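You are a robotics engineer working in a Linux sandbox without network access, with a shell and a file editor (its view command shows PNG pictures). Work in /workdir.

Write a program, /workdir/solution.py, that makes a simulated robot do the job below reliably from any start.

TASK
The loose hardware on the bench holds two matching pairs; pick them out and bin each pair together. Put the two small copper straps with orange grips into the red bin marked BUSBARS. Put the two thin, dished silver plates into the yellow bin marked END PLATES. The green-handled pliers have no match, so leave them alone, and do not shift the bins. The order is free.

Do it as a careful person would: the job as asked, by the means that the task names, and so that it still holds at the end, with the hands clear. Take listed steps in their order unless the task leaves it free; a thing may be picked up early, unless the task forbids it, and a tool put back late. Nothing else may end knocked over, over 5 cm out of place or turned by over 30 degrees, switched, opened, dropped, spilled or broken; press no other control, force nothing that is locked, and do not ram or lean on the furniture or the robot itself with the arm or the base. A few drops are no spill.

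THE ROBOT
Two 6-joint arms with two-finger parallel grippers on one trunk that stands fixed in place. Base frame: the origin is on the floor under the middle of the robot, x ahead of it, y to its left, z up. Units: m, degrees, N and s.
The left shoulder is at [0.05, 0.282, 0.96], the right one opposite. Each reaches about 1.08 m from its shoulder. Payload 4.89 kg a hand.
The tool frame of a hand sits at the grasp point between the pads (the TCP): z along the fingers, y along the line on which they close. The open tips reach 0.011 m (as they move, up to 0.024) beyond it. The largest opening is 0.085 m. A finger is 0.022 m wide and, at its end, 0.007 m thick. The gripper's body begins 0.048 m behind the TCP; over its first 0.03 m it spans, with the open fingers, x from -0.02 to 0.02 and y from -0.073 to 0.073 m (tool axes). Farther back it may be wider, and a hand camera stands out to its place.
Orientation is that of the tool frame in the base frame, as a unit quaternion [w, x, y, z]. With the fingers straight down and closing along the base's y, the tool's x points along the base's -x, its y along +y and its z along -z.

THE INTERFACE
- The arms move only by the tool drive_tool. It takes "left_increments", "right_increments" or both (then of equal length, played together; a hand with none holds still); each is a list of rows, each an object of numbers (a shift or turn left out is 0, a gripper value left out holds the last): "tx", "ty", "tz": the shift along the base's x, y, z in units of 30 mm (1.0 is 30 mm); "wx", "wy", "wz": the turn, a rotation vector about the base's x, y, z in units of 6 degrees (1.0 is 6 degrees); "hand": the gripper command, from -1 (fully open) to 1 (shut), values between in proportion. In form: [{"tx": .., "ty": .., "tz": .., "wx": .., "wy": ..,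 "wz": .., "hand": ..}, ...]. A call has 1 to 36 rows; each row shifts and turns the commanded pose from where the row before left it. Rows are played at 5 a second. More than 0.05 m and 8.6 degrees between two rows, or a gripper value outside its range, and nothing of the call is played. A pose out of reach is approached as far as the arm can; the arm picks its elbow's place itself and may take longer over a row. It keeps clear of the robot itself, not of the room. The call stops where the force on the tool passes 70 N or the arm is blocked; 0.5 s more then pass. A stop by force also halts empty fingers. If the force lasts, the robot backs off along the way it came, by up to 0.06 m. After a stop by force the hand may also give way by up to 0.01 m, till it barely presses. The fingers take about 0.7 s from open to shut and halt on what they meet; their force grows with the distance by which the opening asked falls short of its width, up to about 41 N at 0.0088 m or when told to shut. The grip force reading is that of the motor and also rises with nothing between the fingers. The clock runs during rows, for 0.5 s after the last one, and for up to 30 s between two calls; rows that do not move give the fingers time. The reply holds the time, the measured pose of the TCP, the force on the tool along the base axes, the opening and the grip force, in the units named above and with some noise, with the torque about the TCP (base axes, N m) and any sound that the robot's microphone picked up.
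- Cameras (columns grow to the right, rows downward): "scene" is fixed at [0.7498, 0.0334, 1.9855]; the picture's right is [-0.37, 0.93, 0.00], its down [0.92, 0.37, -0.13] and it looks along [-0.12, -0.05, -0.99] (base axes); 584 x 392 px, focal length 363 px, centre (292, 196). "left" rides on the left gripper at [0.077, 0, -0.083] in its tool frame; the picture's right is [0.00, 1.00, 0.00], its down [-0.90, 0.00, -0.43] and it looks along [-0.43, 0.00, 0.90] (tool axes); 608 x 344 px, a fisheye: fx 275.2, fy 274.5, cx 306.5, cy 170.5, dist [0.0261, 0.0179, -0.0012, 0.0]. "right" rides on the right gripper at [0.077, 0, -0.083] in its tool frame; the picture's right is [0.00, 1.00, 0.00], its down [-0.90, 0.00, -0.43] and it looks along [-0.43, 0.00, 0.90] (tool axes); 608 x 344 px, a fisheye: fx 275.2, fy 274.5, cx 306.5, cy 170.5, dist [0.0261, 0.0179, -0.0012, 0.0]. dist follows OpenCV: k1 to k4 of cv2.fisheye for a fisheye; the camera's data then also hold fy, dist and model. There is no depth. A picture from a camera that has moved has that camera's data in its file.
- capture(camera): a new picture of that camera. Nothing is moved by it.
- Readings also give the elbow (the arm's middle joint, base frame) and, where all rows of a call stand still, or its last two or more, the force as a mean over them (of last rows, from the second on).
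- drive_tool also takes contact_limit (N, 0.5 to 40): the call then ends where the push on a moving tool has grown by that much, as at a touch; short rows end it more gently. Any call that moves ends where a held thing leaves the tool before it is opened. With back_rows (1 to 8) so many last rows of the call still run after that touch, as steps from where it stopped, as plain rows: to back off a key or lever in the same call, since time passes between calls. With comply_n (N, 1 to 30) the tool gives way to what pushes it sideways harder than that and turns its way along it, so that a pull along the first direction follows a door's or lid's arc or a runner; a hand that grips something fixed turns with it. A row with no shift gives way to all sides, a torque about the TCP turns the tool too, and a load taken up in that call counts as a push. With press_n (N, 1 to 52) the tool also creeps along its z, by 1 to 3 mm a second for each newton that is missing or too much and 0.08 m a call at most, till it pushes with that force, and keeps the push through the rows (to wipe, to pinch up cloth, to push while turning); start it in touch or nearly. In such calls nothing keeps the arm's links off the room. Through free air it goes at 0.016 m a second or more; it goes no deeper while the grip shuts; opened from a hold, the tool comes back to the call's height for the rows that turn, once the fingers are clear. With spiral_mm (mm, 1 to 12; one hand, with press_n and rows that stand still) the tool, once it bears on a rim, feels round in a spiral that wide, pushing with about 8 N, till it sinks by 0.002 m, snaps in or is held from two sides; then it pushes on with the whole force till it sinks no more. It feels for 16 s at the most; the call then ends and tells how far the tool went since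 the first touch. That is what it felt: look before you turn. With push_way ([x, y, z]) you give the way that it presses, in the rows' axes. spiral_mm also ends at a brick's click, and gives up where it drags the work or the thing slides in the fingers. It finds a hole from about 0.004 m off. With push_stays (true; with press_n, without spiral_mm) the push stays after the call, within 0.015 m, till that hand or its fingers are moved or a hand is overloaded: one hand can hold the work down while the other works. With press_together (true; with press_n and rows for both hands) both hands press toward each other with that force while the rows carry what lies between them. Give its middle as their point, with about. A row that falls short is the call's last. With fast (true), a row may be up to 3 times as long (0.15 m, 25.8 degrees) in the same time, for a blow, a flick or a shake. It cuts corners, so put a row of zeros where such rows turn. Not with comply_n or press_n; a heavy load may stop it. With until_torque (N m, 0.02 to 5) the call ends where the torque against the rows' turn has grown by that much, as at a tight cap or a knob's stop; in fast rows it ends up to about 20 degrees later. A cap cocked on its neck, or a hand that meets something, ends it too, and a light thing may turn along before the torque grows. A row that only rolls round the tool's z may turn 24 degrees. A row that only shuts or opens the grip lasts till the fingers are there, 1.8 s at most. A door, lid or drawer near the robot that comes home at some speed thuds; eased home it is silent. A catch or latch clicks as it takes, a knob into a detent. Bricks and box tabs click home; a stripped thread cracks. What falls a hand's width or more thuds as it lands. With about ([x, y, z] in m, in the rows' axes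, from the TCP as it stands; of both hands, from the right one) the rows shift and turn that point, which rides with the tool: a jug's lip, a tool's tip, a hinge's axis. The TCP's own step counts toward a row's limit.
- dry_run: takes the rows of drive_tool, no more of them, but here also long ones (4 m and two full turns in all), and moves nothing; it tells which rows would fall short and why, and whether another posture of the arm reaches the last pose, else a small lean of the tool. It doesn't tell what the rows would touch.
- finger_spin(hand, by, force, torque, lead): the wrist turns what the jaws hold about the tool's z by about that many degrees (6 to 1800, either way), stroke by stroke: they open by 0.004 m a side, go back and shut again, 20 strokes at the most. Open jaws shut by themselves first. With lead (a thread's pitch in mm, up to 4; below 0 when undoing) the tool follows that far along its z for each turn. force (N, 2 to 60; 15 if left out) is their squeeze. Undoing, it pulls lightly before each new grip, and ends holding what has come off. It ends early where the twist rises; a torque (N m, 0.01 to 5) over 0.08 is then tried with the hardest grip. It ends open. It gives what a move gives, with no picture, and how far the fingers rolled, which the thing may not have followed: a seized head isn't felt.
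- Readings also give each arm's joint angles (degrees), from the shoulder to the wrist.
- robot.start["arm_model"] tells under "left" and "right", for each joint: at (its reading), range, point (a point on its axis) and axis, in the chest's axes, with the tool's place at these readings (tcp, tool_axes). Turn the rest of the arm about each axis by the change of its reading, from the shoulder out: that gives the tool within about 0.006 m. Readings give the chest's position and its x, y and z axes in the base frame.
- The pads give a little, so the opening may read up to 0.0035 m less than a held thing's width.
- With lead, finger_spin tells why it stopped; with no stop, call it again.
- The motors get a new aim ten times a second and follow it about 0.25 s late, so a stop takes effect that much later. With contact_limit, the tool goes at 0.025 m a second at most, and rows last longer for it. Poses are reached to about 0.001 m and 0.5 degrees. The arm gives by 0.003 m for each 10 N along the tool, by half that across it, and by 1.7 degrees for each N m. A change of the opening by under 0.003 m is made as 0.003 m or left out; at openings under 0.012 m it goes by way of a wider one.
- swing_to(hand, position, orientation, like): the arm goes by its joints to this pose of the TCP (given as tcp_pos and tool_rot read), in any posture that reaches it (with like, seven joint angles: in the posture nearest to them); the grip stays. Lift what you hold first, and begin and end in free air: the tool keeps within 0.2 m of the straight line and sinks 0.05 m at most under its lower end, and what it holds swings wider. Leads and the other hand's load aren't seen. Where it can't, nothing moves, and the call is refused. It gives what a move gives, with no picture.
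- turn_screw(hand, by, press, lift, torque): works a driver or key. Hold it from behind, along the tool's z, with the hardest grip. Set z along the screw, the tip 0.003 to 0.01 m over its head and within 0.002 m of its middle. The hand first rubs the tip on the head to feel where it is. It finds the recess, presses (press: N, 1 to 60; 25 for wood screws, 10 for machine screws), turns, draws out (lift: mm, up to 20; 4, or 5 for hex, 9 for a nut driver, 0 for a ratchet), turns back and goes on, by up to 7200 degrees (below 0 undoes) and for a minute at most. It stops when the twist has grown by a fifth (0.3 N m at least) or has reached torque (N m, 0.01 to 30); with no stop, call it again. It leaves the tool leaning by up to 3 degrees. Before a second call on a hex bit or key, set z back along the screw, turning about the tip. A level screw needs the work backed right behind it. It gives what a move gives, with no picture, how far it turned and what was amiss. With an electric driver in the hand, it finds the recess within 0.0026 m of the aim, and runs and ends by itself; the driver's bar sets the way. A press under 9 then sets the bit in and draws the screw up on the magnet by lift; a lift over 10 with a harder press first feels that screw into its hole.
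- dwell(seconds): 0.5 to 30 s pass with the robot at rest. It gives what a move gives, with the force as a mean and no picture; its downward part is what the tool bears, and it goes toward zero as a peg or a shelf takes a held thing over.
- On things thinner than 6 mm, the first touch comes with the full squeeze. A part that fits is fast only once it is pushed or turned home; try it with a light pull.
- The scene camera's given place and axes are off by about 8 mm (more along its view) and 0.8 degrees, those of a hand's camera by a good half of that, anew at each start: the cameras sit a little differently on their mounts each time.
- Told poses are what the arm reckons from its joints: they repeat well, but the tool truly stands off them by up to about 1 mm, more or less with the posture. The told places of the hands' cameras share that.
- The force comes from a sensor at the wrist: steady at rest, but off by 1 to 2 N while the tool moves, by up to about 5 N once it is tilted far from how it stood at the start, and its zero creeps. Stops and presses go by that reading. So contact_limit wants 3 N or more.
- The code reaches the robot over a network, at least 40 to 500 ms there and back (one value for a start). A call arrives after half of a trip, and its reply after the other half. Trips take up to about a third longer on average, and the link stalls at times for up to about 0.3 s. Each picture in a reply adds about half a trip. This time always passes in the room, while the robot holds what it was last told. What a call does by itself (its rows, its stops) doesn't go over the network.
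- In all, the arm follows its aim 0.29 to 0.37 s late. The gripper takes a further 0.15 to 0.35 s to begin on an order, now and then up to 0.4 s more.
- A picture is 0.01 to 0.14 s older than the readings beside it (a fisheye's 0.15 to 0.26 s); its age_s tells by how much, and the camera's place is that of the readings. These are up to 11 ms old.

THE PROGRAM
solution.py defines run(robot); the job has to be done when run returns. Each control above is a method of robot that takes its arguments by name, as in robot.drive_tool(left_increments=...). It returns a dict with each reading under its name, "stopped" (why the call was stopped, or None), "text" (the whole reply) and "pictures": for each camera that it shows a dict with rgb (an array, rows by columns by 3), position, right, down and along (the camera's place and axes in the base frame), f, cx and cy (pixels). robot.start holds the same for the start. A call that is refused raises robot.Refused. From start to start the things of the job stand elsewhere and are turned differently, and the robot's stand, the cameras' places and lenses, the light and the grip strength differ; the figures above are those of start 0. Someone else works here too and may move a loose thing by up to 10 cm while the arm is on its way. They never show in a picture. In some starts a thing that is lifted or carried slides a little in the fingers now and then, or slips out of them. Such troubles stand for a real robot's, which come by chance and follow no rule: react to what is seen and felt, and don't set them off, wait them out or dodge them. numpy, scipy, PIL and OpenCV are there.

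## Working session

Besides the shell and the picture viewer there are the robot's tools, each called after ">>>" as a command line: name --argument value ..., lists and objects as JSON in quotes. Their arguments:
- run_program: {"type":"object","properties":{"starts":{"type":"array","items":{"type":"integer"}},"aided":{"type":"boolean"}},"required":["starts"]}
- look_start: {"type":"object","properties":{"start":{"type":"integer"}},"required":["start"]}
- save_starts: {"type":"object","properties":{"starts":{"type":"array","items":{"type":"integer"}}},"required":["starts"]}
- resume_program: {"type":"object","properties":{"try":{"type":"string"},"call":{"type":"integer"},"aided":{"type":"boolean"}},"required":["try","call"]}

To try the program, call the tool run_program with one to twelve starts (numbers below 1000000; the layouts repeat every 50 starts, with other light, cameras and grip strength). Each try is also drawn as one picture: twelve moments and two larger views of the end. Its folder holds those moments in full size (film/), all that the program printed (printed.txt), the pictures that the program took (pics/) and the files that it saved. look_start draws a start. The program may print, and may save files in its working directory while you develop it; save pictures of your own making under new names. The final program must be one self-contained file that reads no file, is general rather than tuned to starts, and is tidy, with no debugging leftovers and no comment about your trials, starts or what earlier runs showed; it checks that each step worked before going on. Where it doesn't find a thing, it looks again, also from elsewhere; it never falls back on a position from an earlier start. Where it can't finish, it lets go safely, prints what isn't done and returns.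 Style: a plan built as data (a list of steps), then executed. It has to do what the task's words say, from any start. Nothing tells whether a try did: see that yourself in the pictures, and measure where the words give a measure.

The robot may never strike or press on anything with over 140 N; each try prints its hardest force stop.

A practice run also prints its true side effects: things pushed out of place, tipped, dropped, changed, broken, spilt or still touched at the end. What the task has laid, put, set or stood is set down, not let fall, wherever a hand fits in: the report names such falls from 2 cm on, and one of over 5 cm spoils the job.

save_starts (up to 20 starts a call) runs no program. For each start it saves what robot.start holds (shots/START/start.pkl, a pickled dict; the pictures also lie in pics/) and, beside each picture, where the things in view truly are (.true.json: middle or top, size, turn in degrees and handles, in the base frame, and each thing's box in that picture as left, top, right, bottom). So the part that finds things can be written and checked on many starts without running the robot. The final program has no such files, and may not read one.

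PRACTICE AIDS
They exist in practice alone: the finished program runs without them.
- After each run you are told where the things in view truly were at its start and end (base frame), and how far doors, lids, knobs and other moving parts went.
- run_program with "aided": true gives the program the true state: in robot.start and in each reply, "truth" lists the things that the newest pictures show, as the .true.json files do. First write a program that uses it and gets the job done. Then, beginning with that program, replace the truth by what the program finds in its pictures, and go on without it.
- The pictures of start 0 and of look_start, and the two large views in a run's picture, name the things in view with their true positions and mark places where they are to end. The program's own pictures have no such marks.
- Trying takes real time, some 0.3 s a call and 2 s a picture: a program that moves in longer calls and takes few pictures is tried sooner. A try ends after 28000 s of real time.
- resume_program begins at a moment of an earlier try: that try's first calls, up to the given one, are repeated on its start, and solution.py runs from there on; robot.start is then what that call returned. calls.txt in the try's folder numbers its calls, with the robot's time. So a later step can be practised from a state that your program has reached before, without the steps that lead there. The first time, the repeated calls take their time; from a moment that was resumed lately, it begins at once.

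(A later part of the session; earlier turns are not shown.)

```bash
cd /workdir; ls dev dev/src runs; wc -l dev/src/*.py; cat dev/src/a_geometry.py
```

```text
dev:
kin.py
lib.py
m0.png
m1.png
m2.png
m3.png
mont.py
out
pt.py
res.pkl
sheet.py
src
t1.py
t2.py
t3.py
t4.py
vt.py
z.png
z2.png

dev/src:
a_geometry.py
b_vision.py
c_world.py
d_plan.py

runs:
002_start0
003_start0
004_start0
005_start0
006_start0
007_start0
008_start0
009_start0
010_start0
013_start0
014_start0
015_start0
016_start0
017_start0
  231 dev/src/a_geometry.py
  301 dev/src/b_vision.py
  133 dev/src/c_world.py
  428 dev/src/d_plan.py
 1093 total
"""Sorts two copper straps into the red bin and two end plates into the yellow bin.

Straps are pinched from above. A plate is wider than the jaws, so it is slid until one end
overhangs the bench, pinched by its faces, stood in the bin and lowered onto its floor.
Units are metres, degrees and newtons, in the robot's base frame.
"""
import itertools
from collections import namedtuple
from dataclasses import dataclass

import cv2
import numpy as np
from scipy.spatial import ConvexHull
from scipy.spatial.transform import Rotation

# ---------------------------------------------------------------- the bench and its things

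BENCH = 0.860                  # height of the bench top
LANE = 0.26                    # depth of the clear strip along the front edge
SIZE = {'strap': (0.090, 0.025, 0.014), 'plate': (0.148, 0.088, 0.006),
        'pliers': (0.180, 0.056, 0.016), 'red': (0.235, 0.150, 0.125), 'yellow': (0.235, 0.150, 0.125)}
GRIP_LENGTH, TAB_HEIGHT = 0.044, 0.003          # the strap's orange grip and its copper ends
BIN_FLOOR, BIN_LIP, BIN_RIM = 0.004, 0.063, 0.125
BIN_FRONT, BIN_BACK, BIN_LEDGE, BIN_SIDE = 0.105, 0.111, 0.097, 0.068   # inner faces, from its middle
BIN_FOR = {'strap': 'red', 'plate': 'yellow'}
PAIR = 2


@dataclass(eq=False)
class Thing:
    """Something on the bench. yaw is its long axis; a bin's points at its low front."""
    kind: str
    xy: np.ndarray
    yaw: float
    doubt: float = 0.0         # expected error of xy
    base: float = BENCH        # height of what it lies on

    def point(self, local):
        """Points given along, across and above its footprint, in the base frame."""
        return np.asarray(local, float) @ turn('z', self.yaw).T + [*self.xy, self.base]

    def local(self, points):
        return (np.asarray(points, float) - [*self.xy, self.base]) @ turn('z', self.yaw)


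class Setback(Exception):
    """A step did not work; the bench has to be looked at and the plan made anew."""


# ---------------------------------------------------------------- geometry

UP = np.array([0.0, 0.0, 1.0])
DOWN = np.diag([-1.0, 1.0, -1.0])      # fingers down, camera on the robot's side
Pose = namedtuple('Pose', 'p R')       # either field may hold a whole batch


def dot(a, b):
    return np.sum(a * b, axis=-1)


def norm(v):
    return np.linalg.norm(v, axis=-1)


def wrap(angle, period=360):
    return (angle + period / 2) % period - period / 2


def turn(axis, degrees):
    """Rotation matrices about 'x', 'y' or 'z'."""
    angle = np.radians(degrees)
    i = 'xyz'.index(axis)
    j, k = (i + 1) % 3, (i + 2) % 3
    R = np.zeros(np.shape(angle) + (3, 3))
    R[..., i, i] = 1
    R[..., j, j] = R[..., k, k] = np.cos(angle)
    R[..., k, j] = np.sin(angle)
    R[..., j, k] = -np.sin(angle)
    return R


def apply(R, v):
    return (R @ np.asarray(v, float)[..., None])[..., 0]


def transposed(R):
    return np.swapaxes(R, -1, -2)


def carried(pose, points):
    """Points of a moving frame at each of its poses: (..., points, 3)."""
    return points @ transposed(pose.R) + pose.p[..., None, :]


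def compose(a, b):
    return Pose(a.p + apply(a.R, b.p), a.R @ b.R)


def inverted(a):
    return Pose(-apply(transposed(a.R), a.p), transposed(a.R))


def shifted(pose, by):
    return Pose(pose.p + by, pose.R)


def one(poses, index):
    return Pose(poses.p[index], poses.R[index])


def vectors(*parts):
    return np.stack(np.broadcast_arrays(*parts), axis=-1).astype(float)


def grid(*axes):
    """All combinations of the given values, one in each row."""
    return np.stack(np.meshgrid(*axes, indexing='ij'), axis=-1).reshape(-1, len(axes)).astype(float)


def chain(corners, spacing):
    """Points along a broken line."""
    corners = np.asarray(corners, float)
    legs = [np.linspace(a, b, int(np.ceil(norm(b - a) / spacing)), endpoint=False)
            for a, b in zip(corners, corners[1:])]
    return np.vstack(legs + [corners[-1:]])


def outline(length, width, z, spacing):
    corners = [(1, 1), (-1, 1), (-1, -1), (1, -1), (1, 1)]
    return chain([(a * length / 2, b * width / 2, z) for a, b in corners], spacing)[:-1]


def climb(score, start, steps, rounds):
    """Best point near start, by a search whose steps halve whenever no neighbour is better."""
    best, steps = np.asarray(start, float), np.asarray(steps, float)
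    around = grid(*[(0, -1, 1)] * len(best))
    while rounds:
        tried = best + around * steps
        values = score(tried)
        winner = np.argmax(values)
        best = tried[winner]
        if winner == 0:
            steps, rounds = steps / 2, rounds - 1
    return best, values[winner]


# ---------------------------------------------------------------- the arms and hands

SIGN = {'right': 1, 'left': -1}
UPPER_ARM, FOREARM, SIDE_OFFSET, WRIST, HAND = 0.425, 0.392, 0.134, 0.100, 0.242
JOINT_LOW = np.array([-60, -60, 16, -60, 25, -171])     # the part of the ranges that is used
JOINT_HIGH = np.array([120, 105, 155, 270, 150, 171])
OPEN = 0.0853
CAMERA = np.array([0.077, 0.0, -0.083])


def shoulder(side):
    return np.array([0.06, -0.42 * SIGN[side], 0.96])


def arm_plane(angle):
    return vectors(np.cos(angle), np.sin(angle), 0), vectors(-np.sin(angle), np.cos(angle), 0)


def joints_for(side, pose):
    """Joint angles of the elbow-up posture; NaN where the pose is too far away."""
    s, x, z = SIGN[side], pose.R[..., 0], pose.R[..., 2]
    w = pose.p - HAND * z - shoulder(side)
    with np.errstate(invalid='ignore', divide='ignore'):
        swing = np.arctan2(w[..., 1], w[..., 0]) - np.arcsin(s * SIDE_OFFSET / norm(w[..., :2]))
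        u, n = arm_plane(swing)
        k = np.cross(z, n)
        k /= norm(k)[..., None]
        out, up = dot(w - WRIST * k, u), (w - WRIST * k)[..., 2]
        elbow = np.arccos((out ** 2 + up ** 2 - UPPER_ARM ** 2 - FOREARM ** 2) / (2 * UPPER_ARM * FOREARM))
        bend = np.arccos(s * dot(z, n))
    lift = np.arctan2(out, up) - np.arctan2(FOREARM * np.sin(elbow), UPPER_ARM + FOREARM * np.cos(elbow))
    nod = lift + elbow + np.arctan2(k[..., 2], dot(k, u))
    roll = s * np.arctan2(dot(np.cross(x, k), z), -dot(k, x))
    return np.degrees(vectors(s * swing, lift, elbow, nod, bend, roll))


def pose_for(side, joints):
    """The tool's pose at these joint angles, and points along the forearm and wrist."""
    s = SIGN[side]
    swing, lift, elbow, nod, bend, roll = np.moveaxis(np.radians(joints), -1, 0)[..., None]
    u, n = arm_plane(s * swing[..., 0])
    upper, fore, k = (np.sin(a) * u + np.cos(a) * UP
                      for a in (lift, lift + elbow, np.pi / 2 + lift + elbow - nod))
    middle = shoulder(side) + UPPER_ARM * upper
    end = middle + FOREARM * fore
    v = end + s * SIDE_OFFSET * n
    w = v + WRIST * k
    z = s * np.cos(bend) * n + np.sin(bend) * np.cross(n, k)
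    x = -np.cos(roll) * k - np.sin(s * roll) * np.cross(z, k)
    links = np.stack([middle, (middle + end) / 2, end, v, w, w + 0.06 * z], axis=-2)
    return Pose(w + HAND * z, np.stack([x, np.cross(z, x), z], axis=-1)), links


def slack(side, pose):
    """Degrees left to the nearest joint limit; negative where the pose is out of reach."""
    joints = joints_for(side, pose)
    return np.nan_to_num(np.minimum(joints - JOINT_LOW, JOINT_HIGH - joints).min(-1), nan=-99)


def tip_reach(opening):
    """How far the fingertips stand out beyond the TCP."""
    return np.sqrt(0.0572 ** 2 - (opening / 2 - 0.0068) ** 2) - 0.0331


def finger_points(opening):
    """Points along the edges of the finger on the tool's +y side."""
    y, z = opening / 2, tip_reach(opening)
    profile = np.array([(0.011, y, z - 0.037), (0.011, y, z), (0.011, y + 0.008, z),
                        (0.011, y + 0.014, z - 0.02), (0.016, y + 0.032, z - 0.045),
                        (0.02, 0.064 + 0.06 * opening, -0.063 - 0.33 * opening), (0.02, 0.041, -0.1)])
    edge = chain(profile, 0.014)
    return np.vstack([edge, edge * [-1, 1, 1]])


def hand_points(opening):
    """Points on the hull of the hand: fingers, camera, connector box and wrist."""
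    finger = finger_points(opening)
    camera = chain([(0.04, 0.014, -0.11), (0.062, 0.014, -0.096), (0.088, 0.014, -0.084),
                    (0.098, 0.014, -0.104)], 0.014)
    box = [(-0.03, 0.018, -0.084), (-0.055, 0.018, -0.084), (-0.055, 0.018, -0.119)]
    half = np.vstack([finger, camera, box])
    ring = apply(turn('z', np.arange(0, 360, 45)), [0.041, 0, 0])
    return np.vstack([half, half * [1, -1, 1], ring - 0.103 * UP, ring - 0.14 * UP])
```

```bash
cd /workdir; cat dev/src/b_vision.py
```

```text
# ---------------------------------------------------------------- seeing

HUES = {'red': (-14, 10), 'strap': (11, 33), 'yellow': (35, 60), 'pliers': (95, 160)}


def project(picture, rays):
    """Pixels of rays that are given in the camera's own axes (right, down, along)."""
    radius = np.maximum(norm(rays[..., :2]), 1e-9)
    angle = np.arctan2(radius, rays[..., 2])
    if picture.get('model') == 'fisheye':
        reach = angle * np.polyval([*picture['dist'][::-1], 1], angle ** 2)
    else:
        reach = np.tan(np.minimum(angle, 1.4))
    focal = [picture['f'], picture.get('fy', picture['f'])]
    return rays[..., :2] * (reach / radius)[..., None] * focal + [picture['cx'], picture['cy']]


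def camera_pose(picture, mount=np.zeros(4)):
    """The camera's pose; mount corrects the told one by a shift along its axes and a roll."""
    R = np.column_stack([picture['right'], picture['down'], picture['along']])
    return Pose(np.array(picture['position']) + R @ mount[:3], R @ turn('z', mount[3]))


def gradient(image, sigma):
    smooth = cv2.GaussianBlur(image, (0, 0), sigma)
    return np.dstack([cv2.Sobel(smooth, cv2.CV_32F, 1, 0), cv2.Sobel(smooth, cv2.CV_32F, 0, 1)]) / 8


def ramp(value, low, high):
    return np.clip((value - low) / (high - low), 0, 1)


def lookup(image, pixels):
    """Values of the nearest pixels; beyond the image, those of its border."""
    columns = np.clip(np.rint(pixels[..., 0]), 0, image.shape[1] - 1).astype(np.intp)
    rows = np.clip(np.rint(pixels[..., 1]), 0, image.shape[0] - 1).astype(np.intp)
    return image[rows, columns]


def fit_mount(picture, tool):
    """Mount error of a hand's camera from the outline of the open pads, and how well that fits."""
    y, z = OPEN / 2, 0.010
    edge = chain([(0.011, y + 0.0075, z - 0.006), (0.011, y + 0.0075, z), (0.011, y, z),
                  (-0.011, y, z), (-0.011, y, z - 0.025)], 0.0015)
    to_camera = compose(inverted(camera_pose(picture)), tool)
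    pads = np.stack([carried(to_camera, edge * [1, s, 1]) for s in (1, -1)])
    along = np.diff(project(picture, pads), axis=1)
    outward = along[..., ::-1] / norm(along)[..., None] * [[[1, -1]], [[-1, 1]]]
    outward, points = outward.reshape(-1, 2), (pads[:, 1:] + pads[:, :-1]).reshape(-1, 3) / 2
    zoom = 4
    bright = cv2.resize(picture['rgb'].max(2).astype(np.float32), None, fx=zoom, fy=zoom)
    slope = gradient(bright / np.percentile(bright, 80), zoom) * zoom

    def score(mounts):
        rays = (points - mounts[:, None, :3]) @ turn('z', mounts[:, 3])
        rise = dot(lookup(slope, (project(picture, rays) + 0.5) * zoom - 0.5), -outward)
        return np.tanh(rise / 0.12).mean(-1)

    across = np.arange(-0.011, 0.0111, 0.001)
    tried = grid(across, across, np.arange(-0.015, 0.0151, 0.0025), [0])
    return climb(score, tried[np.argmax(score(tried))], [0.0005, 0.0005, 0.001, 0.4], 4)


class View:
    """A picture, white-balanced and resampled as if its camera looked straight down."""

    def __init__(self, picture, mount=None, hidden=()):
        """hidden lists convex bodies, each as points, that stand before the camera."""
        camera = camera_pose(picture) if mount is None else camera_pose(picture, mount)
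        self.eye, self.focal, self.calibrated = camera.p, picture['f'], mount is not None
        self.middle = int(self.focal * (1.5 if picture.get('model') == 'fisheye' else 1.0))
        steps = np.arange(-self.middle, self.middle + 1) / self.focal
        rays = vectors(steps[None, :], steps[:, None], -1) @ camera.R
        source = project(picture, rays).astype(np.float32)
        usable = np.zeros(picture['rgb'].shape[:2], np.uint8)
        usable[2:-2, 2:-2] = 1
        for body in hidden:
            pixels = project(picture, (body - camera.p) @ camera.R)
            hull = cv2.convexHull(np.rint(pixels).astype(np.int32))
            cv2.fillConvexPoly(usable, hull, 0)
            cv2.polylines(usable, [hull], True, 0, 9)
        self.valid = (cv2.remap(usable, source, None, cv2.INTER_NEAREST) > 0) & (rays[..., 2] > 0.45 * norm(rays))
        rgb = cv2.remap(picture['rgb'].astype(np.float32), source, None, cv2.INTER_LINEAR)
        self.rgb = rgb / self.white(picture['rgb'][usable > 0].astype(np.float32))
        hue, self.saturation, value = cv2.split(cv2.cvtColor(cv2.GaussianBlur(self.rgb, (0, 0), 0.7),
                                                             cv2.COLOR_RGB2HSV))
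        self.chroma, hue = self.saturation * value, wrap(hue)
        self.hue_of = {kind: (hue > low) & (hue < high) & self.valid for kind, (low, high) in HUES.items()}
        self.slope = gradient(self.rgb.mean(2), 1.0)
        self.slope[cv2.erode(self.valid.astype(np.uint8), np.ones((5, 5))) == 0] = 0

    @staticmethod
    def white(colours):
        """Colour of the bench: the brighter of the picture's greys."""
        value = colours.max(1)
        grey = colours.min(1) > 0.62 * value
        return np.median(colours[grey & (value >= np.percentile(value[grey], 60))], axis=0)

    def pixel_size(self, z=BENCH):
        return (self.eye[2] - z) / self.focal

    def pixels(self, points):
        return (points[..., :2] - self.eye[:2]) / self.pixel_size(points[..., 2:]) + self.middle

    def places(self, pixels, z):
        return (np.asarray(pixels) - self.middle) * self.pixel_size(z) + self.eye[:2]

    def sample(self, layer, poses, points):
        """A layer's values at a thing's points, for each (x, y, yaw) it might have."""
        frames = Pose(vectors(poses[:, 0], poses[:, 1], 0), turn('z', poses[:, 2]))
        return lookup(layer, self.pixels(carried(frames, points)))

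    def share(self, thing):
        """How much of a thing's outline is in sight."""
        length, width, height = SIZE[thing.kind]
        pixels = self.pixels(thing.point(outline(length, width, height, 0.01)))
        return np.mean(lookup(self.valid, pixels) & np.all(np.abs(pixels - self.middle) < self.middle, -1))

    def doubt(self, xy):
        height, aside = self.eye[2] - BENCH, norm(xy - self.eye[:2])
        return 0.001 + 0.006 * (height + aside ** 2 / height) + (0 if self.calibrated else 0.01)

    def thing(self, kind, pose, base=BENCH):
        return Thing(kind, np.array(pose[:2]), wrap(pose[2]), self.doubt(pose[:2]), base)

    def seeds(self, layer, z, blur, least):
        """Places at height z where the blurred layer peaks, the strongest first."""
        sigma = blur / self.pixel_size(z)
        shrink = max(1, int(sigma / 2))
        smooth = cv2.GaussianBlur(cv2.blur(layer, (shrink, shrink))[::shrink, ::shrink], (0, 0), sigma / shrink)
        rows, columns = np.nonzero((smooth >= cv2.dilate(smooth, np.ones((5, 5)))) & (smooth > least))
        order = np.argsort(-smooth[rows, columns])
        return self.places(vectors(columns, rows)[order] * shrink, z)


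def best_fit(score, seed, reach, step, period=180, turn_step=10):
    """The (x, y, yaw) near a seed at which a model scores best, and that score."""
    shifts = np.arange(-reach, reach + step / 2, step)
    tried = grid(seed[0] + shifts, seed[1] + shifts, np.arange(0, period, turn_step))
    starts = tried[np.argsort(-score(tried))[:3]]
    return max((climb(score, start, [step / 2, step / 2, turn_step / 2], 4) for start in starts),
               key=lambda fit: fit[1])


def distinct(fits, apart):
    """Poses of the best fits that lie apart from each other."""
    kept = []
    for pose, _ in sorted(fits, key=lambda fit: -fit[1]):
        if all(norm(pose[:2] - other[:2]) > apart for other in kept):
            kept.append(pose)
    return kept


def find_straps(view, wanted, base=BENCH):
    """Straps at the places that wanted(xy) accepts: a vivid grip between two duller ends."""
    length, width, height = SIZE['strap']
    orange = (view.hue_of['strap'] * ramp(view.chroma, 0.1, 0.8)).astype(np.float32)
    orange = cv2.GaussianBlur(orange, (0, 0), max(0.7, 0.0012 / view.pixel_size()))
    grip = grid(np.linspace(-0.02, 0.02, 9), np.linspace(-0.011, 0.011, 5), [base + 0.7 * height])
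    ends = grid([-0.043, -0.037, -0.031, 0.031, 0.037, 0.043], [-0.01, 0, 0.01], [base + TAB_HEIGHT])
    ring = outline(length + 0.012, width + 0.012, base + height / 2, 0.006)

    def score(poses):
        parts = [view.sample(orange, poses, points).mean(-1) for points in (grip, ends, ring)]
        return parts[0] + 0.3 * parts[1] - 1.3 * parts[2]

    fits = [best_fit(score, seed, 0.016, 0.004)
            for seed in view.seeds(orange, base + height / 2, 0.008, 0.25) if wanted(seed)]
    return [view.thing('strap', pose, base) for pose in distinct([f for f in fits if f[1] > 0.45], 0.02)]


def find_plates(view, wanted):
    """Plates on the bench: a colourless rectangle, streaked inside and with smooth bench around."""
    length, width, height = SIZE['plate']
    z = BENCH + 0.7 * height
    coloured = cv2.dilate((view.saturation > 0.38).astype(np.uint8), np.ones((7, 7))) > 0
    slope = np.where(coloured[..., None], 0, view.slope)
    blur = max(0.7, 0.001 / view.pixel_size())
    rough = cv2.GaussianBlur(ramp(norm(slope), 0.012, 0.035), (0, 0), blur)
    inner = grid(np.linspace(-0.066, 0.066, 10), np.linspace(-0.036, 0.036, 7), [z])
    ring = np.vstack([outline(length + 2 * gap, width + 2 * gap, z, 0.012)
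                      for gap in (0.002 + 2.5 * view.pixel_size(), 0.008 + 2.5 * view.pixel_size())])
    along, across = np.linspace(-0.46, 0.46, 12) * length, np.linspace(-0.44, 0.44, 12) * width
    sides = np.vstack([grid([-length / 2, length / 2], across, [z]),
                       grid([-width / 2, width / 2], along, [z])[:, [1, 0, 2]]])
    facing = np.repeat([0, 90], len(sides) // 2)

    def coarse(poses):
        return view.sample(rough, poses, inner).mean(-1) - view.sample(rough, poses, ring).mean(-1)

    def edges(poses):
        normal = np.radians(poses[:, 2:] + facing)
        rise = np.abs(dot(view.sample(slope, poses, sides), vectors(np.cos(normal), np.sin(normal))))
        return np.tanh(rise / 0.05).mean(-1)

    fits = []
    for seed in view.seeds(rough, z, 0.025, 0.25):
        if wanted(seed):
            start, _ = best_fit(coarse, seed, 0.03, 0.006)
            near = start + grid(*[np.linspace(-0.008, 0.008, 9)] * 2, np.linspace(-6, 6, 7))
            pose, value = climb(lambda poses: coarse(poses) + edges(poses),
                                near[np.argmax(coarse(near) + edges(near))], [0.001, 0.001, 1], 3)
            fits.append((pose, value, coarse(pose[None])[0], edges(pose[None])[0]))
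    view.fits = fits
    return [view.thing('plate', pose) for pose in distinct([f[:2] for f in fits if f[1] > 0.85], 0.06)]


def find_pliers(view, wanted):
    """The pliers, from their two green handles, which close in toward the jaws."""
    green = (view.hue_of['pliers'] * ramp(view.saturation, 0.12, 0.28)).astype(np.float32)
    green = cv2.GaussianBlur(green, (0, 0), 0.002 / view.pixel_size())
    z = BENCH + 0.008
    handle = chain([(-0.082, 0.018, z), (-0.04, 0.02, z), (0.01, 0.011, z)], 0.006)
    handles = np.vstack([handle, handle * [1, -1, 1]])
    gaps = np.vstack([chain([(-0.085, 0, z), (-0.03, 0, z)], 0.006), outline(0.2, 0.074, z, 0.015)])

    def score(poses):
        return view.sample(green, poses, handles).mean(-1) - view.sample(green, poses, gaps).mean(-1)

    fits = [best_fit(score, seed, 0.048, 0.006, 360) for seed in view.seeds(green, z, 0.025, 0.12) if wanted(seed)]
    return [view.thing('pliers', pose) for pose in distinct([f for f in fits if f[1] > 0.45], 0.1)]


def bin_faces():
    """The bin's floor and walls as quadrilaterals, with its front toward +x."""
    top, bottom = np.array([0.1175, 0.075, BIN_RIM]), np.array([0.112, 0.070, 0])
    lip = bottom + (top - bottom) * BIN_LIP / BIN_RIM

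    def corners(level, *signs):
        return [level * [x, y, 1] for x, y in signs]

    walls = [corners(bottom, a, b) + corners(upper, b, a) for upper, a, b in [
        (top, (1, 1), (-1, 1)), (top, (1, -1), (-1, -1)), (top, (-1, 1), (-1, -1)), (lip, (1, 1), (1, -1))]]
    return np.array(walls + [corners(bottom, (1, 1), (-1, 1), (-1, -1), (1, -1))])


def find_bin(view, colour, wanted):
    """The bin of this colour, by fitting its silhouette; None if it is not in sight."""
    vivid = view.saturation > 0.33
    mine = cv2.morphologyEx((view.hue_of[colour] & vivid).astype(np.uint8), cv2.MORPH_OPEN, np.ones((3, 3)))
    other = view.hue_of['red' if colour == 'yellow' else 'yellow'] & vivid
    _, labels, stats, _ = cv2.connectedComponentsWithStats(cv2.dilate(mine, np.ones((5, 5))))
    area = stats[1:, cv2.CC_STAT_AREA] * view.pixel_size(BENCH + BIN_LIP) ** 2
    blobs = [(area[i], view.places(np.argwhere(labels == i + 1).mean(0)[::-1], BENCH + BIN_LIP))
             for i in np.flatnonzero(area > 0.012)]
    blobs = [blob for blob in blobs if wanted(blob[1])]
    if not blobs:
        return None
    seed = max(blobs, key=lambda blob: blob[0])[1]
    evidence = np.where(mine, 1, np.where(view.valid & ~other, -1, 0)).astype(np.float32)
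    faces = bin_faces().reshape(-1, 3) + BENCH * UP

    def scorer(shrink):
        small = cv2.blur(evidence, (shrink, shrink))[::shrink, ::shrink].copy()

        def score(poses):
            frames = Pose(vectors(poses[:, 0], poses[:, 1], 0), turn('z', poses[:, 2]))
            values = []
            for corners in view.pixels(carried(frames, faces)) / shrink:
                low = np.clip(corners.min(0), 0, len(small) - 1).astype(int)
                high = np.clip(corners.max(0) + 2, low + 1, len(small)).astype(int)
                part = small[low[1]:high[1], low[0]:high[0]]
                mask = np.zeros(part.shape, np.uint8)
                for face in np.rint((corners - low) * 16).astype(np.int32).reshape(-1, 4, 2):
                    cv2.fillConvexPoly(mask, face, 1, shift=4)
                values.append(cv2.mean(part, mask)[0] * cv2.countNonZero(mask))
            return np.array(values)
        return score

    rough = scorer(max(1, round(0.005 / view.pixel_size())))
    start, _ = best_fit(rough, seed, 0.03, 0.03, 360, 15)
    pose, value = max((climb(scorer(1), start + [0, 0, flip], [0.003, 0.003, 1.5], 3) for flip in (0, 180)),
                      key=lambda fit: fit[1])
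    view.binfit = value / max(1, np.sum(mine[labels == lookup(labels, view.pixels(np.r_[seed, BENCH + BIN_LIP]))]))
    return view.thing(colour, pose)


def find_edge(view, near=None):
    """The bench's front edge as (x at y = 0, dx/dy, doubt): a long step up to the bright top."""
    ys = view.eye[1] + np.linspace(-0.9, 0.9, 120) * (view.eye[2] - BENCH)
    step = np.tanh((view.slope[..., 0] - np.abs(view.slope[..., 1])) / 0.03)
    light = view.rgb.mean(2)

    def points(lines, behind=0.0):
        return view.pixels(vectors(lines[:, :1] + behind + lines[:, 1:] * (ys - view.eye[1]), ys, BENCH))

    def score(lines):
        return lookup(step, points(lines)).mean(-1)

    xs = np.arange(0.35, 0.8, view.pixel_size()) if near is None else near + np.arange(-0.03, 0.03, 0.001)
    tried = grid(xs, np.linspace(-0.06, 0.06, 13))
    gap = 4 * view.pixel_size()
    flat = np.median(np.abs(lookup(light, points(tried, gap)) - lookup(light, points(tried, gap + 0.025))), -1)
    tried = tried[flat < 0.06]
    if not len(tried):
        return None
    (x, slant), value = climb(score, tried[np.argmax(score(tried))], [0.001, 0.004], 3)
    view.edgefit = value
    return (x - slant * view.eye[1], slant, view.doubt(np.array([x, view.eye[1]]))) if value > 0.15 else None
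```

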